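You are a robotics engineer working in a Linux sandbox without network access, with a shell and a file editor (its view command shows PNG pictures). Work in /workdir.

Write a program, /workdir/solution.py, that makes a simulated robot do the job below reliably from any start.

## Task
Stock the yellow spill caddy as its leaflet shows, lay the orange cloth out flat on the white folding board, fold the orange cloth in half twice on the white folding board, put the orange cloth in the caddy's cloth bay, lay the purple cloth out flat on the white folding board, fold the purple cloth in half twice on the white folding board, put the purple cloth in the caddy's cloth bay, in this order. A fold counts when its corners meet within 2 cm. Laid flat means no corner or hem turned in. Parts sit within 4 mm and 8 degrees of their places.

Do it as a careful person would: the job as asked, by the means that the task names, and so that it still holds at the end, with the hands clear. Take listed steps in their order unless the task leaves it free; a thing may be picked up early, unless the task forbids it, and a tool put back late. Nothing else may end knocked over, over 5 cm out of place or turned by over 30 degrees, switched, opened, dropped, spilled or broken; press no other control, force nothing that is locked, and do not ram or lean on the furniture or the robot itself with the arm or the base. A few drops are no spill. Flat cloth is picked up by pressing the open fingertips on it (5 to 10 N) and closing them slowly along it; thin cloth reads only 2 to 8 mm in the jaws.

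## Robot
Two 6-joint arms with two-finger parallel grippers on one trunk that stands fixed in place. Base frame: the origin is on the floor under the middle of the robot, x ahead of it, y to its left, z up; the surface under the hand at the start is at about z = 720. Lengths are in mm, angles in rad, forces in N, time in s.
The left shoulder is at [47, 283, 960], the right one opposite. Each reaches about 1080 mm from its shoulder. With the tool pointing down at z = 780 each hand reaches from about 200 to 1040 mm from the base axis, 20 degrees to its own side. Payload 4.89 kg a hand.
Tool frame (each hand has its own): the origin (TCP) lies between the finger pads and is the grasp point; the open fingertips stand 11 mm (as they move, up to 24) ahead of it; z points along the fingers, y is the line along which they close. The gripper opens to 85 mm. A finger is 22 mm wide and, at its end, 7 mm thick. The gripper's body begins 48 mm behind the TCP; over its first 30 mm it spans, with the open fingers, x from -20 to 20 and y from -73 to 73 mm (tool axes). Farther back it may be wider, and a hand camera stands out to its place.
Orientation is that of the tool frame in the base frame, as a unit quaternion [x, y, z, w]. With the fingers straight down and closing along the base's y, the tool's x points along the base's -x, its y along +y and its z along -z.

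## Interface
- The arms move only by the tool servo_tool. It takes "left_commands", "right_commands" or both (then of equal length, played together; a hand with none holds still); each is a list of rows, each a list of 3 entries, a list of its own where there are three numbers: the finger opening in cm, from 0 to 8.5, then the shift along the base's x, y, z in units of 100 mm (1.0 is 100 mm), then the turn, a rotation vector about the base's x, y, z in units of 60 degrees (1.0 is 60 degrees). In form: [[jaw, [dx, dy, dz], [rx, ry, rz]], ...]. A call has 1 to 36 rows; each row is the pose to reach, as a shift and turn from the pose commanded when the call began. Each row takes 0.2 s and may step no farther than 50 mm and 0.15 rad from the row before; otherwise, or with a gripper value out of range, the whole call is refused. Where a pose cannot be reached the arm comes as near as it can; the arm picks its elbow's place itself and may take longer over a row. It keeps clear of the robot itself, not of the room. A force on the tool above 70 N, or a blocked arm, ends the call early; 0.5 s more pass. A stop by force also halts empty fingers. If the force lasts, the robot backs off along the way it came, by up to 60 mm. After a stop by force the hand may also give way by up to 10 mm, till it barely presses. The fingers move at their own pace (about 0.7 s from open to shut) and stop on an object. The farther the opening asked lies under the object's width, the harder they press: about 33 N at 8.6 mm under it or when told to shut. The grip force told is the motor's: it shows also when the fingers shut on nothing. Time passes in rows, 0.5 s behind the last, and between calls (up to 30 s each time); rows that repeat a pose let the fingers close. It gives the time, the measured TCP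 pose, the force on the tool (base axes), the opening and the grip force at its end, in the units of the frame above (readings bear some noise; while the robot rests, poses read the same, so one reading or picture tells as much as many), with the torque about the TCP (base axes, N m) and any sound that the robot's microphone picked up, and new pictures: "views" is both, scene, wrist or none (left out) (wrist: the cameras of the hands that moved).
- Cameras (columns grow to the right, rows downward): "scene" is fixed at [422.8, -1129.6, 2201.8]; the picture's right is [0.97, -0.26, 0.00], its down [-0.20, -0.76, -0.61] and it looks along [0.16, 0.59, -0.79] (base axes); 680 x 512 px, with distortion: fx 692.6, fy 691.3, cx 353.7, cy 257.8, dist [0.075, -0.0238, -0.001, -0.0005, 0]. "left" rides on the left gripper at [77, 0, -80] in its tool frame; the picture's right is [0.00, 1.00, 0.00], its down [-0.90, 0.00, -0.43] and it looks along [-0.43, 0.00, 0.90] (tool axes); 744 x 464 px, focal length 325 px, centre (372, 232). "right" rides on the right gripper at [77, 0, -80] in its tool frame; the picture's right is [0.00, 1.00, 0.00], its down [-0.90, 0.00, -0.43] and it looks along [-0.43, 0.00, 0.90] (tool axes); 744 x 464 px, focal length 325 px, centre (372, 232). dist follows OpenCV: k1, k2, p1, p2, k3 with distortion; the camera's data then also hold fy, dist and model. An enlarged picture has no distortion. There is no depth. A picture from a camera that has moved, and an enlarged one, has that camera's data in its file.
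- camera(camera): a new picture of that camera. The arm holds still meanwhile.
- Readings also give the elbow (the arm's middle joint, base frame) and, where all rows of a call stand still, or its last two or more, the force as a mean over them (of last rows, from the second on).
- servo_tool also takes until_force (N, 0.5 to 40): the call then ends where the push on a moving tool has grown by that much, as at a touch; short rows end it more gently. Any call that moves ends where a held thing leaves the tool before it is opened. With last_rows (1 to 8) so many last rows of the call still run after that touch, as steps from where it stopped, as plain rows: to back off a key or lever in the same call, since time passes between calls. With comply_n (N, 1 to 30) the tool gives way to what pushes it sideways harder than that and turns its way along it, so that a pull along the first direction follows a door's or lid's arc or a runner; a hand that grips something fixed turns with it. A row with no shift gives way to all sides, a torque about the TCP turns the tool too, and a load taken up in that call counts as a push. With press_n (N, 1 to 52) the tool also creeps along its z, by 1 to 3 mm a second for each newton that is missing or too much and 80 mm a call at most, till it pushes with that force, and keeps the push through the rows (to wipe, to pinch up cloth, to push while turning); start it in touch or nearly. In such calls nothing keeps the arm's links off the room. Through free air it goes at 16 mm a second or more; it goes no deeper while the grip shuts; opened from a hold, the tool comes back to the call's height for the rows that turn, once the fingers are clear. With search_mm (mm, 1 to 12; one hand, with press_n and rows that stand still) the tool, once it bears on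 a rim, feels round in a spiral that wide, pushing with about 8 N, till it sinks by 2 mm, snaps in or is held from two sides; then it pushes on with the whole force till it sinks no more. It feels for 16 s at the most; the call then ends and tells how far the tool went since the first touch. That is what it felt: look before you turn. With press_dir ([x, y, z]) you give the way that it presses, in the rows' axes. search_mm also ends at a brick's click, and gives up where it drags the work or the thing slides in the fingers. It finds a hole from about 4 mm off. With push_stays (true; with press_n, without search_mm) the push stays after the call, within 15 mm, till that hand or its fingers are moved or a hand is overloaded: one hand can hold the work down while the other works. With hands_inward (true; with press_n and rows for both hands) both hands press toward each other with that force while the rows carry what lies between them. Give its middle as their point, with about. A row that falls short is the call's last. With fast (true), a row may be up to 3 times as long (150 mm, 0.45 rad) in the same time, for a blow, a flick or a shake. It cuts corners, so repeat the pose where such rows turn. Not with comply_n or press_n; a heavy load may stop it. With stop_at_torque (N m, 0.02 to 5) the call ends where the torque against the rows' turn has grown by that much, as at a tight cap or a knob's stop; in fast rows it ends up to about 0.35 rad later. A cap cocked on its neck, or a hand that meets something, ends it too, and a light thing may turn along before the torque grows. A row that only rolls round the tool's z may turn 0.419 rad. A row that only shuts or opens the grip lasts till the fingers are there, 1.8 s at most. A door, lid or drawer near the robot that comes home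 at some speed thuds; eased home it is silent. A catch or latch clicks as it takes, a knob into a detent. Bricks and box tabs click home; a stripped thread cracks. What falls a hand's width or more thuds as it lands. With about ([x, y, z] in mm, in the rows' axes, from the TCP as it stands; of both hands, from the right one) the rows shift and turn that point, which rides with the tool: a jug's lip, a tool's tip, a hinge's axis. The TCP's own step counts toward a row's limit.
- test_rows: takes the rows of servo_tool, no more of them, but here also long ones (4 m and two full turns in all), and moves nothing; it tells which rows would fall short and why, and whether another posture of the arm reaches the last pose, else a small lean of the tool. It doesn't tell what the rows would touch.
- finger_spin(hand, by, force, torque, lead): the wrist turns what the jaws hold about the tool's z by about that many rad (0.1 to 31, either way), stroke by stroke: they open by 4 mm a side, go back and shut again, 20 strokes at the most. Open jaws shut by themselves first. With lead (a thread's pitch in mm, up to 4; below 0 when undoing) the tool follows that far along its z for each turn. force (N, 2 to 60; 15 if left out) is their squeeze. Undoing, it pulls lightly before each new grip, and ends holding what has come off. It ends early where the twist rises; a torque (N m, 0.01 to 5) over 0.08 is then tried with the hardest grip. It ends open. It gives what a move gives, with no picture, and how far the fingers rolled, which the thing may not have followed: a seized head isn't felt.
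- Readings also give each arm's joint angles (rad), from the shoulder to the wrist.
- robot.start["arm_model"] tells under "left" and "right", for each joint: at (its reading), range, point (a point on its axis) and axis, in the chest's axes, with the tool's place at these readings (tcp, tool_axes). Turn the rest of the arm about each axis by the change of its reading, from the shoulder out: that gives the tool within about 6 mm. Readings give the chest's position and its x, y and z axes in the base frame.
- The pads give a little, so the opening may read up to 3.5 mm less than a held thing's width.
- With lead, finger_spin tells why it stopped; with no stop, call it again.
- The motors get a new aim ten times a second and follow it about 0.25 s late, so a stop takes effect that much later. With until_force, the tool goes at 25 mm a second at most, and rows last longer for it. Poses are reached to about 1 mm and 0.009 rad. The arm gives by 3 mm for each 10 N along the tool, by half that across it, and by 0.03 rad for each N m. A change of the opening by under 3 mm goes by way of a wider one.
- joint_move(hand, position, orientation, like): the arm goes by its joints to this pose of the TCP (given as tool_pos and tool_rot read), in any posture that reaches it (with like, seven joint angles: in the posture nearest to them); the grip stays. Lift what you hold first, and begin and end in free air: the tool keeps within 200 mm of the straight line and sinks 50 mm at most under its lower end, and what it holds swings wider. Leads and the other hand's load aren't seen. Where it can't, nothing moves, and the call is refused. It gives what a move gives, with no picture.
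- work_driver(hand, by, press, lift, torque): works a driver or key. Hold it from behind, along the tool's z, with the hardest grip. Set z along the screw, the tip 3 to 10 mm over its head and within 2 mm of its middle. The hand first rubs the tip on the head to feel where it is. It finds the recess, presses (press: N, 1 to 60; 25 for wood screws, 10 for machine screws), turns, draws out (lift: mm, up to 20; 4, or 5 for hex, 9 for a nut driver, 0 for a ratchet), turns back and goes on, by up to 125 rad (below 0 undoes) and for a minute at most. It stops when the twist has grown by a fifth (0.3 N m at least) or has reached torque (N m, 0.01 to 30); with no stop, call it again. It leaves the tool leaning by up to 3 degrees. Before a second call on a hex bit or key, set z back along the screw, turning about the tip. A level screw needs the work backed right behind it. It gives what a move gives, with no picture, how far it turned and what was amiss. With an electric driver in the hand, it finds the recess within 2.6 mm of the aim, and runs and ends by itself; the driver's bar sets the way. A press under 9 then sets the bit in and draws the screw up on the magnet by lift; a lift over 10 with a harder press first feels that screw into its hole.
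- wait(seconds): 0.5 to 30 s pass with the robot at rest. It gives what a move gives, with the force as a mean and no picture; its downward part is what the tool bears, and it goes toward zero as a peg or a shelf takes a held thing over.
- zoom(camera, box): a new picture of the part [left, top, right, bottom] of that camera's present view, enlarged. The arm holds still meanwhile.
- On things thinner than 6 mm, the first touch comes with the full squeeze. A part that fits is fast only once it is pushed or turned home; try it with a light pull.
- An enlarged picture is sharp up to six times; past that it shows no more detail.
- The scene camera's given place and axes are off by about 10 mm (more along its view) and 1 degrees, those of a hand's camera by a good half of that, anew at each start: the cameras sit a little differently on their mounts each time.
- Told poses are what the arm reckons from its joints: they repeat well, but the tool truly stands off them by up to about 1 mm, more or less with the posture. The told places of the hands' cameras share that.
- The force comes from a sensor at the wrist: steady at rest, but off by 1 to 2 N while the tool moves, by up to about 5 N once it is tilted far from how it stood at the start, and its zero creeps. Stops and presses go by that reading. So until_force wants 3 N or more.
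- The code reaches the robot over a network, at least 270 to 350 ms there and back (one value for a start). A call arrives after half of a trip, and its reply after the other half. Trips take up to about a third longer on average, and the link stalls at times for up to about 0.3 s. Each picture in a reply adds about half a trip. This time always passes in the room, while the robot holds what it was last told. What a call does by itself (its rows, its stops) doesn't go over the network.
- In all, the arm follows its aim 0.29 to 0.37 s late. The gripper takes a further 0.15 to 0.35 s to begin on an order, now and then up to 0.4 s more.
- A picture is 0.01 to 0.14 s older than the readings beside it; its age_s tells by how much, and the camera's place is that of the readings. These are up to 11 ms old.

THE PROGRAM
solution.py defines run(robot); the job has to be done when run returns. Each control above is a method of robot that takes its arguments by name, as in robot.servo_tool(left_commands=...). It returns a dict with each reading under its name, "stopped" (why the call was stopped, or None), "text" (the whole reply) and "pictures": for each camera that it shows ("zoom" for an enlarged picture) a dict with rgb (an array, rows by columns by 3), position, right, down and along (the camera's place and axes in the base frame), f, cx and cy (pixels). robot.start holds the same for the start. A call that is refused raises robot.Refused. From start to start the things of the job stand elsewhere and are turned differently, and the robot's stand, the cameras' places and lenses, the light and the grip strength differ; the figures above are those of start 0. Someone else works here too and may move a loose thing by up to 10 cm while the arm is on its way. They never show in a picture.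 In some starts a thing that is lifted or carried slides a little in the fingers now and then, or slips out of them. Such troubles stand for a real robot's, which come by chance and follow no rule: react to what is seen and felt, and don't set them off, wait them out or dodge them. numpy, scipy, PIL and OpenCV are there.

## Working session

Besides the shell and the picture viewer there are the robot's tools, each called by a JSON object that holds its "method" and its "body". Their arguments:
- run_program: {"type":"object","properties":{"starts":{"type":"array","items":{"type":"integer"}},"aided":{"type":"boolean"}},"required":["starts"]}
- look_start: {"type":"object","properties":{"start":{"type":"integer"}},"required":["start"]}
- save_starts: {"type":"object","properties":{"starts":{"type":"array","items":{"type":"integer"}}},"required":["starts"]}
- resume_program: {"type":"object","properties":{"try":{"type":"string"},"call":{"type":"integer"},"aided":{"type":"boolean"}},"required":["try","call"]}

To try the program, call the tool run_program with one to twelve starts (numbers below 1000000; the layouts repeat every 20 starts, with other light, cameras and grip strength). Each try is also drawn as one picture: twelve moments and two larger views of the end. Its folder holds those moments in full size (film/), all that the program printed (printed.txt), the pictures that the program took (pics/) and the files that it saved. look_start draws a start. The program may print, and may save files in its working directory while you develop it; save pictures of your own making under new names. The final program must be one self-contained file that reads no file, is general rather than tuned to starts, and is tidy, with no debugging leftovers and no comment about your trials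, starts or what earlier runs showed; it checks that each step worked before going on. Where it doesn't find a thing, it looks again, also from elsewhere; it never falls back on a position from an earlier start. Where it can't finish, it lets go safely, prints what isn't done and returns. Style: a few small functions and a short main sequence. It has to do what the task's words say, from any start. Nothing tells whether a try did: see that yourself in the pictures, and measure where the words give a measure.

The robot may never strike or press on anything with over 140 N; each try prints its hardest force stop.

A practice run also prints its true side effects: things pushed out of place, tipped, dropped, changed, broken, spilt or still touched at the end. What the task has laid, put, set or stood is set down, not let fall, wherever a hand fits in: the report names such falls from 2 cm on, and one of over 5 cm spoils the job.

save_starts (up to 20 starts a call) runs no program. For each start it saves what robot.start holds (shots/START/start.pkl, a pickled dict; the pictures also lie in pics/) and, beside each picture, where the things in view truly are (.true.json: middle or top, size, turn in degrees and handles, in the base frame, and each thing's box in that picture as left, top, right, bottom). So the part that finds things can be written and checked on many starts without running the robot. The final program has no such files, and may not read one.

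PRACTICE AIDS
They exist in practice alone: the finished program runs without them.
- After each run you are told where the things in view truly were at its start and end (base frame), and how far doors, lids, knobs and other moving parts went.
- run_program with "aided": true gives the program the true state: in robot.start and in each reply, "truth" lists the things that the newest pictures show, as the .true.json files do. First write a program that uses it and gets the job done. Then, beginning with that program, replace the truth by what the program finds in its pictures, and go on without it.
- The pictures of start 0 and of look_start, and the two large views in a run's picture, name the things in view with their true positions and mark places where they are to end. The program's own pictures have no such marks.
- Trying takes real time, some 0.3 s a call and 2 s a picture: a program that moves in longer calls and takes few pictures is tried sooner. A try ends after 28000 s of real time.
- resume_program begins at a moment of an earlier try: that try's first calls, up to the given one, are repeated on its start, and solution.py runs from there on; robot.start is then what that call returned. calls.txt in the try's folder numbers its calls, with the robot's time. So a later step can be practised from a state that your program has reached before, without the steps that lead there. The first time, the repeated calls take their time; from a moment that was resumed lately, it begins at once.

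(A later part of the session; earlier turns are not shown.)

```bash
cd /workdir && for f in src/a_* src/b_* src/c_*; do echo "#### $f"; cat $f; done
```

```text
#### src/a_core.py
"""Stock the spill caddy, then flatten, fold and stow the orange and the purple cloth.

Lengths are in mm and angles in degrees, in the robot's base frame.
"""
from collections import namedtuple
from contextlib import suppress
from itertools import combinations, permutations, product, takewhile

import cv2
import numpy as np
from scipy.ndimage import gaussian_filter1d, minimum_filter1d
from scipy.optimize import least_squares
from scipy.spatial.transform import Rotation as Rot

HANDS = ('left', 'right')
SIDE = {'left': 1, 'right': -1}
SHOULDER = {hand: np.array([60.0, 420 * SIDE[hand], 960]) for hand in HANDS}
TABLE_Z = 720.0
TABLE_EDGE = 580.0
BOARD_Z = 723.0
BOARD_SIZE = 360.0
DOT_RADIUS = 237.5
SAFE_Z = 875.0
UP = np.array([0.0, 0.0, 1.0])
CAMERA_AT = np.array([77.0, 0.0, -80.0])
CAMERA_ALONG = np.array([-0.43, 0.0, 0.903])


class Failed(Exception):
    """A step did not do what it should."""


# ---------------------------------------------------------------- geometry

def unit(v):
    return np.asarray(v, float) / np.linalg.norm(v)


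def heading(v):
    return np.degrees(np.arctan2(v[1], v[0]))


def toward(angle):
    return np.array([np.cos(np.radians(angle)), np.sin(np.radians(angle))])


def wrap(angle, period=360):
    return (angle + period / 2) % period - period / 2


def ramp(value, zero, one):
    return np.clip((value - zero) / (one - zero), 0, 1)


def at(xy, z):
    return np.array([xy[0], xy[1], z], float)


def spin(angle):
    return Rot.from_euler('z', angle, degrees=True)


def ori(yaw=0.0, lean=0.0):
    """Fingers down, the camera behind them as seen along yaw, the tips leaning ahead by lean."""
    return spin(yaw) * Rot.from_euler('y', 180 - lean, degrees=True)


def tip_length(jaw):
    """How far the fingertips stand ahead of the TCP at this opening."""
    return float(np.interp(jaw, [10, 25, 40, 60, 72, 85], [24, 23.7, 22.3, 18.5, 15.2, 10.7]))


def posture(hand, pos, rot):
    """How far the arm is stretched at this pose, and how far its last joint is rolled."""
    axis = rot.apply(UP)
    wrist = np.asarray(pos) - 242 * axis - SHOULDER[hand]
    offset = np.degrees(np.arcsin(min(1, 134 / np.linalg.norm(wrist[:2]))))
    out = at(toward(heading(wrist) + SIDE[hand] * offset), 0)
    link = unit(np.cross(axis, np.cross(UP, out)))
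    end = wrist - 100 * link
    return np.hypot(end @ out, end[2]), heading(-rot.inv().apply(link))


def in_reach(hand, pos, rot):
    stretch, roll = posture(hand, pos, rot)
    return stretch < 803 and abs(roll) < 171


def drawn_in(hand, pos, rot):
    """This position, or the nearest one toward the shoulder that does not overstretch the arm."""
    inward = at(unit(SHOULDER[hand][:2] - pos[:2]), 0)
    return next(p for p in pos + np.arange(0, 600, 3)[:, None] * inward if posture(hand, p, rot)[0] < 806)


def turn_of(hand, pos, rot):
    """The tool's swing from straight down and its yaw, counted so that it never passes the wrist's stop."""
    swing = Rot.align_vectors([rot.apply(UP)], [-UP])[0]
    pan = heading(pos - SHOULDER[hand]) + 10 * SIDE[hand]
    yaw = pan + wrap(heading((swing.inv() * rot).apply([-1, 0, 0])) - pan)
    return np.r_[swing.as_rotvec(degrees=True)[:2], yaw]


# ---------------------------------------------------------------- pictures

class View:
    """A hand camera's picture, with its mount error and colour cast taken out."""

    def __init__(self, picture, mount=np.zeros(6), gain=np.ones(3)):
        told = np.array([picture['right'], picture['down'], picture['along']], float).T
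        self.picture = picture
        self.centre = np.asarray(picture['position']) + told @ mount[:3]
        self.axes = told @ Rot.from_rotvec(mount[3:], degrees=True).as_matrix()
        self.lens = np.array([[picture['f'], 0, picture['cx'] - 0.5],
                              [0, picture['f'], picture['cy'] - 0.5], [0, 0, 1]])
        self.gain = gain

    def pixel(self, points):
        p = (np.asarray(points, float) - self.centre) @ self.axes @ self.lens.T
        return p[..., :2] / np.maximum(p[..., 2:], 1e-6)

    def point(self, pixels, z):
        """Where the rays through these pixels meet the level z."""
        pixels = np.asarray(pixels, float)
        rays = np.insert(pixels, 2, 1, axis=-1) @ np.linalg.inv(self.lens).T @ self.axes.T
        return self.centre + rays * (z - self.centre[2]) / rays[..., 2:]

    def shows(self, pixels):
        """Which pixels of a whole picture are inside it and clear of the open fingers."""
        col, row = np.abs(pixels[..., 0] - 372), pixels[..., 1]
        return (col < 370) & (row > 1) & (row < np.where(col > 75, 265 + np.maximum(col - 190, 0) * 0.5, 430))

    def sample(self, points):
        """Colours (0 to 1, the board near 0.8) at a grid of points; black outside the picture."""
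        px = self.pixel(points).astype(np.float32)
        rgb = cv2.remap(self.picture['rgb'].astype(np.float32), px[..., 0], px[..., 1], cv2.INTER_LINEAR)
        return rgb * (self.gain / 255).astype(np.float32)


class Plan:
    """A view redrawn from straight above on the level z; columns run along x, rows along y."""

    def __init__(self, view, centre, half, z, scale=1.0):
        self.scale = scale
        self.origin = np.asarray(centre[:2], float) - half
        steps = np.arange(0, 2 * half, scale)
        x, y = np.meshgrid(self.origin[0] + steps, self.origin[1] + steps)
        self.rgb = view.sample(np.dstack([x, y, np.full_like(x, z)]))

    def xy(self, pixels):
        return self.origin + np.asarray(pixels, float) * self.scale

    def px(self, xy):
        return (np.asarray(xy, float)[..., :2] - self.origin) / self.scale


def disc(radius):
    size = 2 * int(round(radius)) + 1
    return cv2.getStructuringElement(cv2.MORPH_ELLIPSE, (size, size))


def outlines(mask):
    """Outer contours of a mask, the largest first."""
    found = cv2.findContours(mask.astype(np.uint8), cv2.RETR_EXTERNAL, cv2.CHAIN_APPROX_NONE)[0]
    return [c[:, 0] for c in sorted(found, key=cv2.contourArea, reverse=True)]


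# ---------------------------------------------------------------- arms

class Arms:
    """Moves the hands to absolute poses and keeps the newest readings."""

    def __init__(self, robot):
        self.robot = robot
        self.note(robot.start)
        self.jaw = {h: 0.0 if self.read(h, 'finger_force') > 8 else min(85.0, self.width(h)) for h in HANDS}
        self.mount = {h: np.zeros(6) for h in HANDS}
        self.gain = {h: np.ones(3) for h in HANDS}

    def note(self, reply):
        self.reply = reply
        self.pos = {h: self.read(h, 'tool_pos') for h in HANDS}
        self.rot = {h: Rot.from_quat(self.read(h, 'tool_rot')) for h in HANDS}

    def read(self, hand, name):
        return np.array(self.reply[f'{hand}_{name}'], float)

    def width(self, hand):
        return float(self.read(hand, 'grip_width'))

    def call(self, control, **arguments):
        try:
            return getattr(self.robot, control)(**arguments)
        except self.robot.Refused as refusal:
            raise Failed(f'a call was refused ({refusal})') from refusal

    def play(self, paths, **options):
        """Plays one list of (position, rotation, opening) a hand; tells whether a touch ended it."""
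        for first in range(0, len(next(iter(paths.values()))), 36):
            rows = {h: path[first:first + 36] for h, path in paths.items()}
            commands = {f'{h}_commands': [[jaw / 10, ((pos - self.pos[h]) / 100).tolist(),
                                           ((rot * self.rot[h].inv()).as_rotvec(degrees=True) / 60).tolist()]
                                          for pos, rot, jaw in rows[h]] for h in rows}
            self.note(self.call('servo_tool', **commands, **options))
            self.jaw.update({h: rows[h][-1][2] for h in rows})
            if 'out of reach' in self.reply['text']:
                raise Failed('a pose was out of reach')
            if self.reply['stopped']:
                if 'until_force' in options or 'search_mm' in options:
                    return True
                raise Failed(f"a move was stopped ({self.reply['stopped']})")
        return False

    def go(self, goals, step=40, hold=0, **options):
        """Moves through the goals: one (position, rotation, opening) a hand, or a list; None keeps."""
        goals = {h: g if isinstance(g, list) else [g] for h, g in goals.items()}
        paths = {h: [(self.pos[h], self.rot[h], self.jaw[h])] for h in goals}
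        for leg in zip(*goals.values()):
            starts, changes, jaws = {}, {}, {}
            for h, goal in zip(goals, leg):
                pos, rot, jaws[h] = (old if new is None else new for old, new in zip(paths[h][-1], goal))
                starts[h] = np.r_[paths[h][-1][0], turn_of(h, *paths[h][-1][:2])]
                changes[h] = np.r_[pos, turn_of(h, np.asarray(pos), rot)] - starts[h]
            count = 1 + int(max(max(np.linalg.norm(c[:3]) / step, np.linalg.norm(c[3:]) / 7) for c in changes.values()))
            for h in goals:
                for state in starts[h] + np.arange(1, count + 1)[:, None] / count * changes[h]:
                    rot = Rot.from_rotvec([*state[3:5], 0], degrees=True) * ori(state[5])
                    paths[h].append((drawn_in(h, state[:3], rot), rot, jaws[h]))
        return self.play({h: path[1:] + path[-1:] * hold for h, path in paths.items()}, **options)

    def look(self, hand, box=None):
        if box is None:
            picture = self.call('camera', camera=hand)['pictures'][hand]
        else:
            picture = self.call('zoom', camera=hand, box=[int(b) for b in box])['pictures']['zoom']
        return View(picture, self.mount[hand], self.gain[hand])


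def look_at(arms, hand, target, distance, yaw, lean, sight=CAMERA_ALONG):
    """Takes a picture with the target on this line of sight, leaning outward if need be; an empty hand opens for it."""
    hinge = at(toward(heading(target - SHOULDER[hand]) - 90), 0)
    for more in range(0, 40, 4):
        rot = Rot.from_rotvec(more * hinge, degrees=True) * ori(yaw, lean)
        pos = np.asarray(target) - rot.apply(CAMERA_AT + distance * sight)
        if in_reach(hand, pos, rot):
            break
    arms.go({hand: (at(pos, max(pos[2], SAFE_Z)), rot, 85 if arms.jaw[hand] else 0)}, hold=1)
    return arms.look(hand)


def park(arms, *hands):
    """Takes the hands straight up and then out of the way."""
    arms.go({h: [(at(arms.pos[h], max(arms.pos[h][2], SAFE_Z + 20)), None, None),
                 ([600, 400 * SIDE[h], 980], ori(), 85)] for h in hands})


def make_way(arms, hand):
    """Parks the other hand, unless it is out of this one's way already."""
    other = HANDS[hand == 'left']
    if arms.pos[other][1] * SIDE[other] < 380 or arms.pos[other][0] > 620:
        park(arms, other)
#### src/b_calib.py


# ---------------------------------------------------------------- board and calibration

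def find_board(view):
    """Centre and corners of the white board, or None."""
    plan = Plan(view, view.point([372, 200], BOARD_Z), 400, BOARD_Z, 2.0)
    pale = plan.rgb.min(axis=2)
    mask = cv2.morphologyEx((pale > 0.68 * np.percentile(pale, 92)).astype(np.uint8), cv2.MORPH_OPEN, disc(16))
    for outline in outlines(mask):
        rect = cv2.minAreaRect(plan.xy(outline).astype(np.float32))
        if np.abs(np.array(rect[1]) - BOARD_SIZE).max() < 25:
            return np.array(rect[0]), cv2.boxPoints(rect)
    return None


def find_dot(view, near):
    """Pixel of the board's screw head near this place, or None."""
    plan = Plan(view, near, 26, BOARD_Z, 0.5)
    grey = cv2.GaussianBlur(plan.rgb.mean(axis=2), (0, 0), 1)
    around = cv2.morphologyEx(grey, cv2.MORPH_CLOSE, disc(13))
    dark = 1 - grey / (around + 1e-3)
    for outline in outlines((dark > 0.17) & (around > 0.6 * np.percentile(grey, 80))):
        middle, radius = cv2.minEnclosingCircle(outline)
        if 5 < radius < 10.5 and cv2.contourArea(outline) > 2.1 * radius ** 2:
            weight = dark * cv2.circle(np.zeros_like(dark), np.int32(np.round(middle)), int(radius + 3), 1, -1)
            m = cv2.moments(np.maximum(weight - 0.06, 0))
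            return view.pixel(at(plan.xy([m['m10'] / m['m00'], m['m01'] / m['m00']]), BOARD_Z))
    return None


def fit_mount(views, dots):
    """The mount error that makes all views agree on the board's four screw heads, or None."""
    seen = [(view.picture, i, find_dot(view, dot)) for view in views for i, dot in enumerate(dots)]
    seen = [s for s in seen if s[2] is not None]
    middle = dots.mean(axis=0)
    bearings = heading(dots[0] - middle) + 90 * np.round((heading((dots - middle).T) - heading(dots[0] - middle)) / 90)

    def misses(p):
        places = p[6:9] + [at(DOT_RADIUS * toward(b + p[9]), 0) for b in bearings]
        errors = [View(picture, p[:6]).pixel(places[i]) - pixel for picture, i, pixel in seen]
        return np.r_[np.ravel(errors), p[:3] / 40, p[3:6] / 3, (p[8] - BOARD_Z) / 2]

    fit = least_squares(misses, np.r_[np.zeros(6), middle, BOARD_Z, 0], loss='soft_l1', f_scale=0.4)
    fit = least_squares(misses, fit.x, loss='cauchy', f_scale=0.4)
    return fit.x[:6] if (np.abs(fit.fun[:-7]) < 0.8).sum() >= 20 else None


def calibrate(arms, hand):
    """Finds the board, and from it the hand camera's mount error and colour cast; gives the board's centre."""
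    side = SIDE[hand]
    for spot in ([780, 0], [780, 150 * side], [700, -100 * side], [860, 0]):
        views = [look_at(arms, hand, at(spot, TABLE_Z), 390, -15 * side, -10)]
        board = find_board(views[0])
        if board is None:
            continue
        centre, corners = board
        for yaw, lean in ((-60, 8), (-110, -5), (-20, 20), (35, -10)):
            views.append(look_at(arms, hand, at(centre, BOARD_Z), 350, yaw * side, lean))
        mount = fit_mount(views, centre + 0.93 * (corners - centre))
        if mount is not None:
            arms.mount[hand] = mount
            white = np.median(Plan(views[0], centre, 120, BOARD_Z, 4).rgb.reshape(-1, 3), axis=0)
            arms.gain[hand] = 0.8 / white
            park(arms, hand)
            return find_board(View(views[0].picture, mount))[0]
    raise Failed('the folding board was not found')
#### src/c_parts.py


# ---------------------------------------------------------------- finding the caddy and the tubes

CADDY_TOP = 750.0
BAY_Z = 724.0
CADDY_HALF = np.array([165.0, 122.0])
BAY_HALF = np.array([160.0, 86.0])
HOLE_ROW = 88.0
BAY_ROW = -31.0
CAP_HEIGHT = 15.0
LABEL_HALF_ANGLE = 74.0
# In the leaflet's order; hole is the place of its hole along the caddy, shades its range of brightness.
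Tube = namedtuple('Tube', 'name radius height hole hue shades')
TUBES = [Tube('granule shaker', 23.5, 105, 130.5, 115, (0.08, 1.2)),
         Tube('degreaser bottle', 19.0, 95, 63.7, 228, (0.1, 1.2)),
         Tube('glove tube', 16.0, 85, 4.0, 178, (0.1, 1.2)),
         Tube('waste bag tube', 13.0, 85, -50.0, None, (-0.1, 0.21)),
         Tube('test strip tube', 10.5, 70, -97.7, 0, (0.14, 1.2)),
         Tube('bag tie tube', 8.5, 75, -140.7, None, (0.13, 0.64))]


class Caddy(namedtuple('Caddy', 'centre yaw')):
    """Pose of the caddy; yaw points along the holes toward the largest."""

    def place(self, along, across):
        return self.centre + along * toward(self.yaw) + across * toward(self.yaw - 90)


def slopes(image, soft, blur=1.0):
    """Two channels of unit arrows toward the brighter side, shorter where the slope is under soft."""
    smooth = cv2.GaussianBlur(image.astype(np.float32), (0, 0), blur)
    arrows = np.dstack(np.gradient(smooth)[::-1])
    return arrows / np.sqrt((arrows ** 2).sum(axis=2, keepdims=True) + np.float32(soft ** 2))


def match(arrows, shape):
    """For each pixel, how well (up to 1) the arrows fit the edges of a bright shape centred there."""
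    edges = np.dstack(np.gradient(cv2.GaussianBlur(shape.astype(np.float32), (0, 0), 0.6))[::-1])
    edges /= np.linalg.norm(edges, axis=2).sum()
    return sum(cv2.filter2D(arrows[..., i], -1, edges[..., i], borderType=cv2.BORDER_CONSTANT) for i in (0, 1))


def round_shape(radius):
    steps = np.arange(-int(radius) - 4, int(radius) + 5)
    return np.clip(radius + 0.5 - np.hypot(*np.meshgrid(steps, steps)), 0, 1)


def peak(score):
    """Value and sub-pixel place (column, row) of the highest score."""
    row, col = np.unravel_index(score[1:-1, 1:-1].argmax(), np.subtract(score.shape, 2))
    patch = score[row:row + 3, col:col + 3]
    shift = [(a - c) / (2 * min(a - 2 * b + c, -1e-9)) for a, b, c in (patch[1], patch[:, 1])]
    return float(patch[1, 1]), np.array([col + 1, row + 1]) + np.clip(shift, -0.5, 0.5)


def yellowness(rgb):
    return np.maximum(np.minimum(rgb[..., 0], 1.5 * rgb[..., 1]) - rgb[..., 2], 0)


def colour_likeness(rgb, hue, shades):
    """From 0 to 1: how like this hue (None for black, grey and white) and range of brightness."""
    bright = rgb.max(axis=-1)
    like = ramp(bright, shades[0] - 0.04, shades[0] + 0.04) * ramp(bright, shades[1] + 0.04, shades[1] - 0.04)
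    if hue is None:
        greenish = (rgb[..., 1] - rgb[..., 0]) / (bright + 0.15)
        return like * ramp(greenish, 0.11, 0.06) * ramp(np.ptp(rgb, axis=-1) / (bright + 0.15), 0.4, 0.28)
    hsv = cv2.cvtColor(rgb.astype(np.float32), cv2.COLOR_RGB2HSV)
    return like * ramp(hsv[..., 1], 0.32, 0.5) * ramp(np.abs(wrap(hsv[..., 0] - hue)), 35, 23)


def caddy_shape(yaw, scale):
    """The caddy's top face as a plan shows it."""
    steps = np.arange(-int(212 / scale), int(212 / scale) + 1) * scale
    grid = np.dstack(np.meshgrid(steps, steps))
    along, across = grid @ toward(yaw), grid @ toward(yaw - 90)
    depth = np.minimum(CADDY_HALF[0] - np.abs(along), CADDY_HALF[1] - np.abs(across))
    depth = np.minimum(depth, np.maximum(np.abs(along) - BAY_HALF[0], np.abs(across - BAY_ROW) - BAY_HALF[1]))
    for tube in TUBES:
        depth = np.minimum(depth, np.hypot(along - tube.hole, across - HOLE_ROW) - tube.radius - 1.5)
    return np.clip(depth / scale + 0.5, 0, 1)


def find_caddy(view, caddy, spread=180, least=0.4):
    """The caddy's pose, turned from the given one by spread at most, or None."""
    for scale, half, turns in ((3.0, 330, np.arange(-spread, spread + 1, 3)), (1.5, 225, np.arange(-2, 2.1, 0.4))):
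        plan = Plan(view, caddy.centre, half, CADDY_TOP, scale)
        arrows = slopes(yellowness(plan.rgb), 0.015, 0.7)
        score, spot, yaw = max(((*peak(match(arrows, caddy_shape(yaw, scale))), yaw) for yaw in caddy.yaw + turns),
                               key=lambda found: found[0])
        caddy = Caddy(plan.xy(spot), yaw)
    DEBUG['caddy'] = score
    return caddy if score > least else None


def find_hole(view, tube, near):
    """Centre of the tube's empty hole, if it shows within a few mm of this place; else None."""
    plan = Plan(view, near, tube.radius + 12, CADDY_TOP - 1.5, 0.4)
    score, spot = peak(-match(slopes(yellowness(plan.rgb), 0.012, 1.5), round_shape((tube.radius + 1.2) / 0.4)))
    DEBUG['hole'] = score
    return plan.xy(spot) if score > 0.5 and np.linalg.norm(plan.xy(spot) - near) < 6 else None


def tube_wall(view, tube, xy, bearings, heights):
    """The tube's wall unrolled: a row a height, a column a bearing."""
    angle, z = np.meshgrid(np.radians(bearings), heights)
    return view.sample(np.dstack([xy[0] + tube.radius * np.cos(angle), xy[1] + tube.radius * np.sin(angle), z]))


def find_tube(view, tube, near, half, foot=TABLE_Z):
    """Where the tube stands upright within half of this place, or None."""
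    scale = 0.5 if half < 80 else 1.0
    plan = Plan(view, near, half + tube.radius, foot + tube.height, scale)
    pale = plan.rgb.min(axis=2)
    inner = round_shape(0.8 * tube.radius / scale)
    white = cv2.filter2D(np.clip(pale / 0.55, 0, 1), -1, inner / inner.sum())
    scores = match(slopes(pale, 0.012 * scale, 0.7 / scale), round_shape((tube.radius - 0.8) / scale)) * white ** 2
    found = []
    for _ in range(3):
        score, spot = peak(scores)
        xy = plan.xy(spot)
        cv2.circle(scores, np.int32(spot), int(tube.radius / scale), 0, -1)
        wall = tube_wall(view, tube, xy, heading(view.centre[:2] - xy) + np.arange(-30, 31, 10),
                         foot + tube.height - CAP_HEIGHT - np.arange(3, 9))
        found.append((score - 0.3 + 0.3 * colour_likeness(wall, tube.hue, tube.shades).mean(), xy))
    DEBUG['tube'] = found
    score, xy = max(found, key=lambda f: f[0])
    return xy if score > 0.55 else None


def find_label(view, tube, xy, foot):
    """The bearing that the tube's label faces."""
    bearings = heading(view.centre[:2] - xy) + np.arange(-62, 63)
    rows = tube_wall(view, tube, xy, bearings, foot + np.arange(35, tube.height - 26, 0.5))
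    pale = cv2.GaussianBlur(np.percentile(rows.min(axis=2), 80, axis=0)[None], (0, 0), 2)[0]
    rise = np.log((pale[12:] + 0.1) / (pale[:-12] + 0.1))
    edge = np.abs(rise).argmax()
    DEBUG['label'] = rise[edge]
    if abs(rise[edge]) < 0.2:
        return bearings[62] + (0 if pale.mean() > 0.3 else 180)
    return bearings[edge + 6] + np.sign(rise[edge]) * LABEL_HALF_ANGLE


def likeness(view, tube):
    """For each pixel: how like the tube's body it is, how like its cap, either, and whether it shows."""
    rgb = cv2.GaussianBlur(view.picture['rgb'] * view.gain / 255, (0, 0), 0.7)
    body = colour_likeness(rgb, tube.hue, tube.shades)
    cap = colour_likeness(rgb, None, (0.4, 2)) * (1 - 0.6 * body)
    shown = view.shows(np.dstack(np.meshgrid(np.arange(rgb.shape[1]), np.arange(rgb.shape[0]))))
    maps = np.dstack([body, cap, np.maximum(body, cap)]) - 0.5
    return cv2.GaussianBlur(maps * shown[..., None], (0, 0), 1)


def tube_ends(tube, guesses):
    """Foot and axis for rows of (x, y of the middle, lowest z, bearing, rise)."""
    bearing, rise = np.radians(guesses[:, 3:].T)
    axis = np.c_[np.cos(bearing) * np.cos(rise), np.sin(bearing) * np.cos(rise), np.sin(rise)]
    z = guesses[:, 2] + tube.radius * np.abs(np.cos(rise)) + tube.height / 2 * np.abs(np.sin(rise))
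    return np.c_[guesses[:, :2], z] - axis * tube.height / 2, axis


def pose_scores(view, maps, tube, guesses):
    """How well each guess puts the tube's colours inside its outline and other colours outside."""
    foot, axis = tube_ends(tube, guesses)
    sight = view.centre - foot - axis * tube.height / 2
    side = np.cross(axis, sight)
    side /= np.linalg.norm(side, axis=1, keepdims=True)
    front = np.cross(side, axis)
    rim = front * np.sign((axis * sight).sum(axis=1, keepdims=True))
    r, h = tube.radius, tube.height

    def fit(points, kind):
        col, row = np.round(view.pixel(points)).astype(int).T
        return maps[row.clip(0, maps.shape[0] - 1), col.clip(0, maps.shape[1] - 1), kind]

    total = 0
    stations = [(2, 0), (14, 0), (28, 0), (h / 2, 2), (h - 23, 0), (h - 18, 0), (h - 12, 1), (h - 3, 1)]
    for along, kind in stations:
        middle = foot + axis * along
        total += sum(fit(middle + r * (s * side + np.sqrt(1 - s * s) * front), kind) for s in (-0.8, 0, 0.8))
        total -= sum(fit(middle + (r + 2.5) * s * side, kind % 2) for s in (-1, 1))
    total -= 3 * fit(foot - 2.5 * axis + (r + 1) * rim, 0) + 3 * fit(foot + (h + 2.5) * axis - (r + 1) * rim, 1)
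    total += 3 * fit(foot + (h - 1) * axis - (r - 2) * rim * (rim * front).sum(axis=1, keepdims=True).clip(0), 1)
    return total / 24.5


def fit_tube(views, tube, near, spread):
    """The score (up to 1) and the row (see tube_ends) that best explain the views, however the tube lies."""
    rng = np.random.default_rng(0)
    maps = [likeness(view, tube) for view in views]

    def scores(guesses):
        guesses[:, 2] = guesses[:, 2].clip(TABLE_Z, CADDY_TOP)
        guesses[:, 4] = guesses[:, 4].clip(-90, 90)
        return np.mean([pose_scores(v, m, tube, guesses) for v, m in zip(views, maps)], axis=0)

    count = 60000
    guesses = np.c_[near[:2] + rng.uniform(-spread, spread, (count, 2)),
                    rng.choice([TABLE_Z, BAY_Z, CADDY_TOP], count, p=[0.45, 0.45, 0.1]),
                    rng.uniform(-180, 180, count), rng.choice([-30, 0, 0, 0, 0, 25, 50, 90], count)]
    guesses = guesses[np.argsort(-scores(guesses))[:60]]
    for size in np.geomspace(1, 0.04, 36):
        tries = guesses[:, None] + rng.normal(size=(len(guesses), 60, 5)) * size * [8, 8, 5, 25, 20]
        tries[:, 0] = guesses
        marks = scores(tries.reshape(-1, 5)).reshape(len(guesses), -1)
        guesses = tries[np.arange(len(guesses)), marks.argmax(axis=1)]
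    return marks.max(), guesses[marks.max(axis=1).argmax()]
DEBUG = {}
```

```bash
cd /workdir && for f in src/d_* src/e_* src/dev.py; do echo "#### $f"; cat $f; done
```

```text
#### src/d_stock.py


# ---------------------------------------------------------------- stocking the caddy

# How a tube lies: the middle of its cap's top, and the bearing and rise of its axis toward the cap.
Lie = namedtuple('Lie', 'top bearing rise')
# How the hand holds a tube: its lean from the axis, and the TCP's place under the top and beside the axis.
Grip = namedtuple('Grip', 'lean depth aside')
# The caddy, and where the other tubes stand (None if that is not known).
Scene = namedtuple('Scene', 'caddy others')


def hand_pose(lie, grip):
    frame = spin(lie.bearing) * Rot.from_euler('y', 90 - lie.rise, degrees=True)
    return lie.top + frame.apply([-grip.aside, 0, -grip.depth]), frame * ori(0, grip.lean)


def in_hole(tube, hole, yaw, lift=0.0):
    return Lie(at(hole, BAY_Z + tube.height + lift), yaw, 90)


def ground(points, scene, margin=2.0):
    """Height of whatever is under these points."""
    offset = points[..., :2] - scene.caddy.centre
    along, across = offset @ toward(scene.caddy.yaw), offset @ toward(scene.caddy.yaw - 90)
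    z = np.where((np.abs(along) < CADDY_HALF[0] + margin) & (np.abs(across) < CADDY_HALF[1] + margin), CADDY_TOP, TABLE_Z)
    z = np.where((np.abs(along) < BAY_HALF[0] - margin) & (np.abs(across - BAY_ROW) < BAY_HALF[1] - margin), BAY_Z, z)
    for tube, xy in scene.others.items():
        if xy is not None:
            z = np.where(np.linalg.norm(points[..., :2] - xy, axis=-1) < tube.radius + margin + 2, BAY_Z + tube.height, z)
    return z


def clearance(pos, rot, jaw, scene):
    """The least height of the hand over what is under it."""
    tip, half = tip_length(jaw), jaw / 2
    finger = [(11, half, tip), (11, half + 7, tip), (11, half + 13, tip - 7), (11, half + 13, tip - 38),
              (14, half + 33, tip - 46), (18, 70, -65), (38, 20, -100)]
    edge = np.vstack([np.linspace(a, b, 5) for a, b in zip(finger, finger[1:])])
    boxes = [(x, y, z) for x, z in ((70, -95), (88, -83), (98, -104), (-52, -83), (-52, -121)) for y in (-20, 0, 20)]
    points = pos + rot.apply(np.vstack([edge * [x, y, 1] for x in (-1, -0.5, 0, 0.5, 1) for y in (-1, 1)] + [boxes]))
    return (points[:, 2] - ground(points, scene)).min()


def locate_caddy(arms):
    for spot, yaw in (([820, -420], -80), ([820, -420], 0), ([780, -520], -40), ([800, -250], -30)):
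        view = look_at(arms, 'right', at(spot, CADDY_TOP), 350, yaw, -12)
        caddy = find_caddy(view, Caddy(np.array(spot, float), 0.0))
        if caddy is not None:
            return caddy
    raise Failed('the caddy was not found')


def survey(arms, tube, caddy):
    """Looks over the tubes and the caddy; gives the scene and where this tube seems to stand."""
    spot = np.array([800, -240])
    view = look_at(arms, 'right', at(spot, 780), 320, -90, -5)
    caddy = find_caddy(view, caddy, 6) or locate_caddy(arms)
    turn = TUBES.index(tube)
    others = {other: caddy.place(other.hole, HOLE_ROW) for other in TUBES[:turn]}
    others.update({other: find_tube(view, other, spot, 300) for other in TUBES[turn:]})
    print('   survey', caddy, round(DEBUG['caddy'], 2), list(others.values())[turn:])
    return Scene(caddy, others), others.pop(tube)


def inspect(arms, tube, xy, foot):
    """The tube's top and its label's bearing, if a close look shows it upright at this place; else None."""
    view = look_at(arms, 'right', at(xy, foot + tube.height - 20), 220, -60, 10)
    seen = find_tube(view, tube, xy, 15, foot)
    print('   inspect', seen, round(DEBUG['tube'][0][0], 2))
    if seen is None or np.linalg.norm(seen - xy) > 4.5:
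        return None
    return at(seen, foot + tube.height), find_label(view, tube, seen, foot)


def search_tube(arms, tube, near):
    """Finds how the tube lies or stands, looking at this place first and then all over the table."""
    for spot in (near, [800, -280], [700, -500], [920, -500], [700, -100], [900, -100]):
        views = [look_at(arms, 'right', at(spot, TABLE_Z) + 25 * at(toward(yaw), 0), 330, yaw, -8) for yaw in (-70, 30)]
        score, guess = fit_tube(views, tube, np.array(spot), 170)
        print('   search', spot, round(score, 2), guess)
        if score < 0.3:
            continue
        views = [look_at(arms, 'right', at(guess, 750), 250, yaw, 8) for yaw in (55, -5, -65)]
        score, guess = fit_tube(views, tube, guess, 25)
        print('   closer', round(score, 2), guess)
        if score > 0.5:
            guess[4] = 90 if guess[4] > 82 else 0 if abs(guess[4]) < 4 else guess[4]
            foot, axis = tube_ends(tube, guess[None])
            return Lie((foot + tube.height * axis)[0], *guess[3:])
    raise Failed(f'the {tube.name} was not found')


def close_on(arms, tube, pos, rot, jaw, careful=False):
    """Comes down on the tube with open fingers and grips it."""
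    arms.go({'right': [(pos + 45 * UP, rot, jaw)]}, step=30)
    if arms.go({'right': (pos, rot, jaw)}, step=22, hold=1, **({'until_force': 10} if careful else {})):
        raise Failed(f'the fingers met something at the {tube.name}')
    arms.go({'right': (pos, rot, 0)}, hold=1)
    show(arms, '   gripped')
    if abs(arms.width('right') + 1 - 2 * tube.radius) > 3:
        raise Failed(f'the {tube.name} was not gripped')


def grip_upright(arms, tube, top, label, scene):
    """Grips a standing tube by its cap; gives the grip and the yaw in the hole that best sets the label."""
    row, jaw = scene.caddy.yaw, 2 * tube.radius + 18
    hole, turn = scene.caddy.place(tube.hole, HOLE_ROW), wrap(row + 180 - label)
    options = []
    for yaw in range(-70, 71, 5):
        hole_yaw = row + np.clip(wrap(yaw - row) + turn, -35, 35)
        grips = (Grip(lean, 8, 0) for lean in range(0, 45, 4))
        grip = next((g for g in grips if all(in_reach('right', *hand_pose(lie, g)) for lie in (
            Lie(top + [6, 0, 112], yaw, 90), in_hole(tube, hole + [6, 0], hole_yaw, 108)))), None)
        if grip is not None:
            tight = max(0, 3 - clearance(*hand_pose(Lie(top, yaw, 90), grip), jaw, scene))
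            options.append((abs(wrap(yaw + turn - hole_yaw)) + 0.5 * grip.lean + 0.1 * abs(yaw) + 10 * tight, yaw, hole_yaw, grip))
    if not options:
        raise Failed(f'the {tube.name} or its hole is out of reach')
    _, yaw, hole_yaw, grip = min(options)
    arms.go({'right': (at(top, max(top[2] + 50, SAFE_Z - 15)), ori(yaw, grip.lean), jaw + 12)}, hold=1)
    xy = find_tube(arms.look('right'), tube, top, 8, top[2] - tube.height)
    if xy is None:
        raise Failed(f'the {tube.name} is no longer there')
    print('   upright', xy, 'label', round(wrap(label - 270)), 'yaws', yaw, round(hole_yaw), grip, round(min(options)[0]))
    close_on(arms, tube, *hand_pose(Lie(at(xy, top[2]), yaw, 90), grip), jaw)
    return grip, hole_yaw


def roll_clear(arms, tube, lie, scene):
    """Rolls a lying tube away from the wall beside it with the shut fingertips."""
    middle = lie.top - tube.height / 2 * (spin(lie.bearing) * Rot.from_euler('y', -lie.rise, degrees=True)).apply([1, 0, 0])
    away = min((lie.bearing + 90, lie.bearing - 90), key=lambda a: ground(
        middle[:2] + np.arange(tube.radius, tube.radius + 60)[:, None] * toward(a), scene, 0).mean())
    rot = ori(wrap(away, 180))
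    starts = [middle + at(back * toward(away), tube.radius + 22) for back in range(-7, 10)]
    start = max(starts, key=lambda pos: min(0, clearance(pos, rot, 0, scene)))
    arms.go({'right': [(at(start, SAFE_Z), rot, 0), (start + 14 * UP, rot, 0)]})
    arms.go({'right': (start - 6 * UP, rot, 0)}, step=3, until_force=3)
    show(arms, '   rolling')
    end = arms.pos['right'] + at(45 * toward(away), -0.5)
    arms.go({'right': [(end, rot, 0)]}, step=7)
    arms.go({'right': (at(end, SAFE_Z), rot, 85)})


def grip_fallen(arms, tube, lie, scene, mishaps):
    """Grips a lying tube away from the last mishaps, by its cap if it can then be stood up and else by its middle; None if it is boxed in."""
    jaw, options = min(85, 2 * tube.radius + 16), []
    for tilt, turn, aside, shift in product((-45, -30, -15, 0, 15, 30), (0, -8, 8), range(0, 19, 2), (0, -5, 5)):
        lean = 90 - lie.rise + tilt
        for depth in (10,) if lean <= 50 else (tube.height / 2, 15, tube.height - 15):
            grip, spot = Grip(lean, depth, aside), lie._replace(bearing=lie.bearing + turn)
            pos, rot = hand_pose(lie, grip)[0] + at(shift * toward(lie.bearing + 90), 0), hand_pose(spot, grip)[1]
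            cost = (lean > 50) * (40 + abs(tilt)) + abs(lean - 40) / 4 + 3 * abs(turn) + aside + abs(shift) + abs(depth - 40) / 4
            options.append((cost, grip, pos, rot))
    for _, grip, pos, rot in sorted(options, key=lambda option: option[0]):
        if (grip.lean >= 0 and all(np.linalg.norm(pos[:2] - xy) > 18 for xy in mishaps[-3:]) and clearance(pos, rot, jaw, scene) > 0.5
                and in_reach('right', pos, rot) and in_reach('right', pos + 60 * UP, rot)):
            print('   fallen', lie, grip, pos)
            arms.go({'right': (at(pos, SAFE_Z + 15), rot, jaw)})
            close_on(arms, tube, pos, rot, jaw, careful=True)
            return grip
    return None


def lay_in_bay(arms, tube, grip, caddy):
    """Lays the held tube down in the empty bay, the cap toward the robot."""
    bearing = min(caddy.yaw + 150, 160)
    top = at(caddy.place(-40, BAY_ROW) + tube.height / 2 * toward(bearing), BAY_Z + tube.radius)
    pos, rot = hand_pose(Lie(top, bearing, 0), grip)
    arms.go({'right': [(at(arms.pos['right'], SAFE_Z + 15), None, None), (at(pos, SAFE_Z + 15), rot, None),
                       (pos + 22 * UP, rot, None)]}, step=30)
    arms.go({'right': (pos - 6 * UP, rot, None)}, step=5, until_force=4)
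    release(arms, tube)
    return top


def release(arms, tube):
    arms.go({'right': (None, None, 2 * tube.radius + 16)}, hold=2)
    arms.go({'right': (at(arms.pos['right'], max(SAFE_Z + 10, arms.pos['right'][2])), None, None)}, step=30)


def carry_to_hole(arms, tube, grip, yaw, scene):
    """Carries the held tube, low if the way is free, and sights its hole; gives the caddy and the hole."""
    caddy, start = scene.caddy, arms.pos['right']
    beside = caddy.place(tube.hole, HOLE_ROW) + 70 * toward(yaw + 112)
    way = np.linspace(start[:2], beside, 60)
    free = grip.lean < 28 and grip.aside == 0 and all(
        xy is not None and np.linalg.norm(way - xy, axis=1).min() > tube.radius + other.radius + 14
        for other, xy in scene.others.items())
    pos, rot = hand_pose(in_hole(tube, beside, yaw, 46 if free else 108), grip)
    arms.go({'right': [(at(start, max(pos[2], start[2] + 20)), None, None), (pos, rot, None)]}, step=30, hold=1)
    for bearing in (112, 135, 95):
        hole = find_hole(arms.look('right'), tube, caddy.place(tube.hole, HOLE_ROW))
        print('   hole', 'low' if free else 'high', caddy.place(tube.hole, HOLE_ROW), hole, round(DEBUG['hole'], 2))
        if hole is not None:
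            return caddy, hole
        arms.go({'right': (at(arms.pos['right'], 960), None, None)})
        caddy = locate_caddy(arms)
        beside = caddy.place(tube.hole, HOLE_ROW) + 88 * toward(yaw + bearing)
        arms.go({'right': (*hand_pose(in_hole(tube, beside, yaw, 108), grip), None)}, hold=1)
    raise Failed(f'the hole for the {tube.name} was not found')


def push_home(arms, tube, grip, yaw, hole):
    """Lowers the held tube into its hole, feeling for it if the tube lands on the rim, and lets go."""
    seat, rot = hand_pose(in_hole(tube, hole, yaw), grip)
    arms.go({'right': [(at(seat, arms.pos['right'][2]), rot, None),
                       (at(seat, min(arms.pos['right'][2], seat[2] + 46)), rot, None)]}, step=25, hold=1)
    arms.go({'right': (seat - 10 * UP, rot, None)}, step=5, until_force=8)
    show(arms, '   down %.1f' % (arms.pos['right'][2] - seat[2]))
    if arms.pos['right'][2] > seat[2] + 6:
        arms.go({'right': (None, None, None)}, hold=3, press_n=10, press_dir=[0, 0, -1], search_mm=7)
        show(arms, '   search %.1f' % (arms.pos['right'][2] - seat[2]))
    if arms.pos['right'][2] > seat[2] + 18:
        raise Failed(f'the {tube.name} did not go into its hole')
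    release(arms, tube)


def set_label(arms, tube, hole, scene):
    """Checks that the tube stands in its hole, and turns it there till its label faces as on the leaflet."""
    for _ in range(5):
        found = inspect(arms, tube, hole, BAY_Z)
        if found is None:
            raise Failed(f'the {tube.name} is not in its hole')
        print('   label off', round(wrap(scene.caddy.yaw + 180 - found[1])), found[0][:2] - hole)
        if abs(wrap(scene.caddy.yaw + 180 - found[1])) < 5:
            return
        grip, yaw = grip_upright(arms, tube, *found, scene)
        arms.go({'right': (arms.pos['right'] + 3 * UP, ori(yaw, grip.lean), None)}, hold=1)
        arms.go({'right': (arms.pos['right'] - 8 * UP, None, None)}, step=4, until_force=6)
        release(arms, tube)


def put_down(arms, tube, grip, caddy):
    """Ends a failed attempt: a tube that is still held is stood in the bay, and the hand goes up."""
    if grip is not None and grip.lean <= 50 and arms.jaw['right'] == 0 and arms.width('right') > 2 * tube.radius - 4:
        pos, rot = hand_pose(in_hole(tube, caddy.place(0, BAY_ROW), caddy.yaw), grip)
        high = max(arms.pos['right'][2], pos[2] + 108)
        arms.go({'right': [(at(arms.pos['right'], high), None, None), (at(pos, high), rot, None), (pos + 40 * UP, rot, None)]})
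        arms.go({'right': (pos - 15 * UP, rot, None)}, step=5, until_force=5)
    release(arms, tube)


def stock_tube(arms, tube, caddy):
    """Brings one tube into its hole, from wherever it stands or has fallen; gives the caddy's pose."""
    last_seen, mishaps = None, []
    for _ in range(12):
        grip = None
        try:
            scene, xy = survey(arms, tube, caddy)
            caddy, hole = scene.caddy, scene.caddy.place(tube.hole, HOLE_ROW)
            found = None if xy is None else inspect(arms, tube, xy, float(ground(xy, scene, 0)))
            if found is None:
                lie = search_tube(arms, tube, next(p[:2] for p in (last_seen, xy, caddy.centre) if p is not None))
                last_seen = lie.top
                if lie.rise == 90:
                    found = inspect(arms, tube, lie.top[:2], lie.top[2] - tube.height) or (lie.top, caddy.yaw + 180)
            if found is not None and np.linalg.norm(found[0][:2] - hole) < 5 and found[0][2] < BAY_Z + tube.height + 8:
                hole = found[0][:2]
            else:
                grip, yaw = grip_upright(arms, tube, *found, scene) if found else (grip_fallen(arms, tube, lie, scene, mishaps), caddy.yaw)
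                if grip is None:
                    roll_clear(arms, tube, lie, scene)
                    mishaps.clear()
                    continue
                if grip.lean > 50:
                    last_seen = lay_in_bay(arms, tube, grip, caddy)
                    continue
                caddy, hole = carry_to_hole(arms, tube, grip, yaw, scene)
                push_home(arms, tube, grip, yaw, hole)
            set_label(arms, tube, hole, scene._replace(caddy=caddy))
            return caddy
        except Failed as trouble:
            print('TROUBLE', tube.name, trouble, arms.pos['right'], arms.reply['time'])
            last_seen = arms.pos['right']
            mishaps.append(last_seen[:2])
            put_down(arms, tube, grip, caddy)
    raise Failed(f'the {tube.name} is not in its hole')


def stock_caddy(arms):
    caddy = locate_caddy(arms)
    for tube in TUBES:
        caddy = stock_tube(arms, tube, caddy)
    park(arms, 'right')
    return caddy
#### src/e_sight.py


# ---------------------------------------------------------------- seeing the cloths

CLOTH_SIZE = 280.0
ABOVE_FINGERS = np.array([-0.154, 0.0, 0.988])
# A colour belongs to the cloth if all rows of its tests weigh it above zero; end is its half of the bay, far (1) or near (-1).
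Cloth = namedtuple('Cloth', 'name tests end')
CLOTHS = [Cloth('orange cloth', [(1, -1.6, 0), (1, 0, -1.6), (-0.1, 1, -0.8)], 1),
          Cloth('purple cloth', [(0, -1.3, 1), (1, -1, 0), (-0.9, 0, 1)], -1)]
# A point of the outline: the bearing into the cloth, the angle between its edges, and how much of its tip is missing.
Corner = namedtuple('Corner', 'xy inward angle blunt')


def cloth_outline(view, cloth, centre, half, z=BOARD_Z + 2, least=2500):
    """The outline of the cloth's largest patch, in steps of 1 mm and anticlockwise; None if none shows."""
    plan = Plan(view, centre, half, z, min(1.0, half / 160))
    rgb = cv2.GaussianBlur(plan.rgb, (0, 0), 1)
    mask = (rgb @ np.float32(cloth.tests).T).min(axis=2) > 0.004
    mask = cv2.morphologyEx(mask.astype(np.uint8), cv2.MORPH_CLOSE, disc(2))
    found = outlines(cv2.morphologyEx(mask, cv2.MORPH_OPEN, disc(1)))
    if not found or cv2.contourArea(found[0]) * plan.scale ** 2 < least:
        return None
    ring = gaussian_filter1d(plan.xy(found[0][::-1]), 1.2, axis=0, mode='wrap')
    way = np.r_[0, np.cumsum(np.linalg.norm(np.diff(ring, axis=0), axis=1))]
    return np.array([np.interp(np.arange(0, way[-1]), way, column) for column in ring.T]).T


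def area(outline):
    return cv2.contourArea(np.float32(outline))


def middle_of(outline):
    m = cv2.moments(np.float32(outline)[:, None])
    return np.array([m['m10'], m['m01']]) / m['m00']


def corners_of(outline, reach=26):
    """The outline's pointed places, anticlockwise."""
    ahead, behind = np.roll(outline, -reach, axis=0) - outline, np.roll(outline, reach, axis=0) - outline
    angles = (heading(behind.T) - heading(ahead.T)) % 360
    corners = []
    for i in np.flatnonzero((angles < 135) & (angles == minimum_filter1d(angles, 2 * reach, mode='wrap'))):
        edges = [outline[(i + way * np.arange(5, reach + 5)) % len(outline)] for way in (1, -1)]
        a, b = (unit(edge[-8:].mean(axis=0) - edge[:8].mean(axis=0)) for edge in edges)
        along = np.linalg.lstsq(np.c_[a, -b], edges[1].mean(axis=0) - edges[0].mean(axis=0), rcond=None)[0][0]
        tip = edges[0].mean(axis=0) + along * a
        blunt = np.linalg.norm(outline - tip, axis=1).min()
        corners.append(Corner(tip if blunt < 6 else outline[i], heading(a + b), (heading(b) - heading(a)) % 360, blunt))
    return corners


def enlarged(arms, hand, view, outline):
    """An enlarged picture of the part of the view that holds this outline."""
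    pixels = view.pixel(np.insert(outline, 2, BOARD_Z, axis=1))
    return arms.look(hand, np.clip([*pixels.min(axis=0) - 12, *pixels.max(axis=0) + 12], 0, [744, 464] * 2))


def find_cloth(arms, cloth, near):
    """A view of the cloth from above and its outline, looking at this place first and then all over the table."""
    for spot in (near, [800, 320], [800, -400], [800, 0]):
        for last in (False, False, True):
            hand = 'left' if spot[1] > -140 else 'right'
            make_way(arms, hand)
            view = look_at(arms, hand, at(spot, BOARD_Z), 540, 0, -5, ABOVE_FINGERS)
            outline = cloth_outline(view, cloth, [820, spot[1]], 400)
            if outline is None:
                break
            whole = view.shows(view.pixel(np.insert(outline, 2, BOARD_Z, axis=1))[:, None] + [[0, -4], [0, 4]]).all()
            if last or whole and abs(middle_of(outline)[1] - spot[1]) < 120:
                closer = enlarged(arms, hand, view, outline)
                sharp = cloth_outline(closer, cloth, middle_of(outline), np.ptp(outline, axis=0).max())
                return (view, outline) if sharp is None else (closer, sharp)
            spot = middle_of(outline)
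    raise Failed(f'the {cloth.name} was not found')


def corner_near(view, cloth, corner, within, z=BOARD_Z + 2):
    """The outermost corner near this one that a view from close by shows; this one itself if only cloth shows there."""
    outline = cloth_outline(view, cloth, corner.xy, within + 45, z, 400)
    if outline is None or np.linalg.norm(outline - corner.xy, axis=1).min() > within:
        raise Failed(f'the {cloth.name} is not where it should be')
    near = [c for c in corners_of(outline, 22) if np.linalg.norm(c.xy - corner.xy) < within and abs(wrap(c.inward - corner.inward)) < 50]
    print('   close look', corner.xy, [(c.xy, round(c.inward), round(c.angle), round(c.blunt, 1)) for c in near])
    return min(near, key=lambda c: c.xy @ toward(corner.inward), default=corner)


def doubt(view, outline, corner):
    """Under 1 for one of the cloth's own corners lying free; more if it is wide, blunt or crossed by a fold."""
    plan = Plan(view, corner.xy + 30 * toward(corner.inward), 40, BOARD_Z + 2)
    shade = cv2.GaussianBlur(np.log(plan.rgb.max(axis=2) + 0.03), (0, 0), 1.2)
    inside = cv2.fillPoly(np.zeros(shade.shape, np.uint8), [np.int32(plan.px(outline))], 1)
    depth = np.linalg.norm(plan.xy(np.indices(shade.shape).T) - corner.xy, axis=2)
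    slope = np.abs(np.dstack(np.gradient(shade)[::-1]) @ toward(corner.inward))
    crease = np.sort(slope * cv2.erode(inside, disc(5)) * ramp(depth, 58, 22), axis=None)[-40]
    return (max(corner.angle - 90, 0) / 15 + max(70 - corner.angle, 0) / 40
            + corner.blunt / 3.5 * ramp(corner.angle, 45, 80) + crease / 0.022)


def four_corners(outline):
    """The corners of a four-sided outline, anticlockwise from the near right one; None for another shape."""
    corners = corners_of(outline)
    if len(corners) < 4:
        return None
    corners = max(combinations(corners, 4), key=lambda four: area([c.xy for c in four]))
    first = np.argmin([c.xy @ toward(45) for c in corners])
    return corners[first:] + corners[:first]


def sides_of(corners):
    points = np.array([c.xy for c in corners])
    return np.linalg.norm(np.roll(points, -1, axis=0) - points, axis=1)


def bulge(outline, corners):
    """How far the outline strays from the straight lines between its corners."""
    polygon = np.float32([c.xy for c in corners])
    return max(abs(cv2.pointPolygonTest(polygon, tuple(p), True)) for p in outline[::4])
#### src/dev.py
import re


def show(A, tag=''):
    r = A.reply
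    print(tag, 't=%.1f' % r['time'], *['%s %s F%s w%.1f g%.0f;' % (h[0], np.int32(np.round(r[h+'_tool_pos'])), np.int32(np.round(r[h+'_force'])), r[h+'_grip_width'], r[h+'_finger_force']) for h in HANDS if r[h+'_grip_width'] < 84], r['stopped'] or '')

np.set_printoptions(precision=1, suppress=True, linewidth=200)
_print = print
def print(*a, **k):
    with open('log.txt', 'a') as f:
        f.write(re.sub(r'(\.\d\d)\d+', r'\1', ' '.join(map(str, a)).replace('np.float64', '').replace('array', '')) + '\n')
    if a and str(a[0]).startswith(('Not done', 'DONE')): _print(*a, **k)

_look = Arms.look
def _peek(self, hand, box=None):
    r = self.robot.camera(camera=hand) if box is None else self.robot.zoom(camera=hand, box=[int(b) for b in box])
    for t in r.get('truth', []):
        if t['name'] == DEBUG.get('cloth'):
            c = np.array(t['own_corners']); DEBUG['true'] = t
            d = np.linalg.norm(c[:, None] - c[None], axis=2)[np.triu_indices(4, 1)]
            if DEBUG.get('lastc') == c.tolist(): continue
            DEBUG['lastc'] = c.tolist()
            print('      true', c.astype(int).tolist(), 'open', t['lies_open'], 'top', t['top_z'], 'd', d.round().astype(int))
    return View(r['pictures'][hand if box is None else 'zoom'], self.mount[hand], self.gain[hand])
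Arms.look = _peek

def verdict(tag):
    t = DEBUG.get('true')
    if t:
        c = np.array(t['own_corners']); d = np.linalg.norm(c[:, None] - c[None], axis=2)[np.triu_indices(4, 1)]
        print('==', tag, t['name'][:6], 'open', t['lies_open'], 'top', t['top_z'], np.sort(d).round().astype(int))

def peek(arms, tag, hand='left'):
    if DEBUG.get('cloth'):
        print('   peek', tag); arms.look(hand)
```

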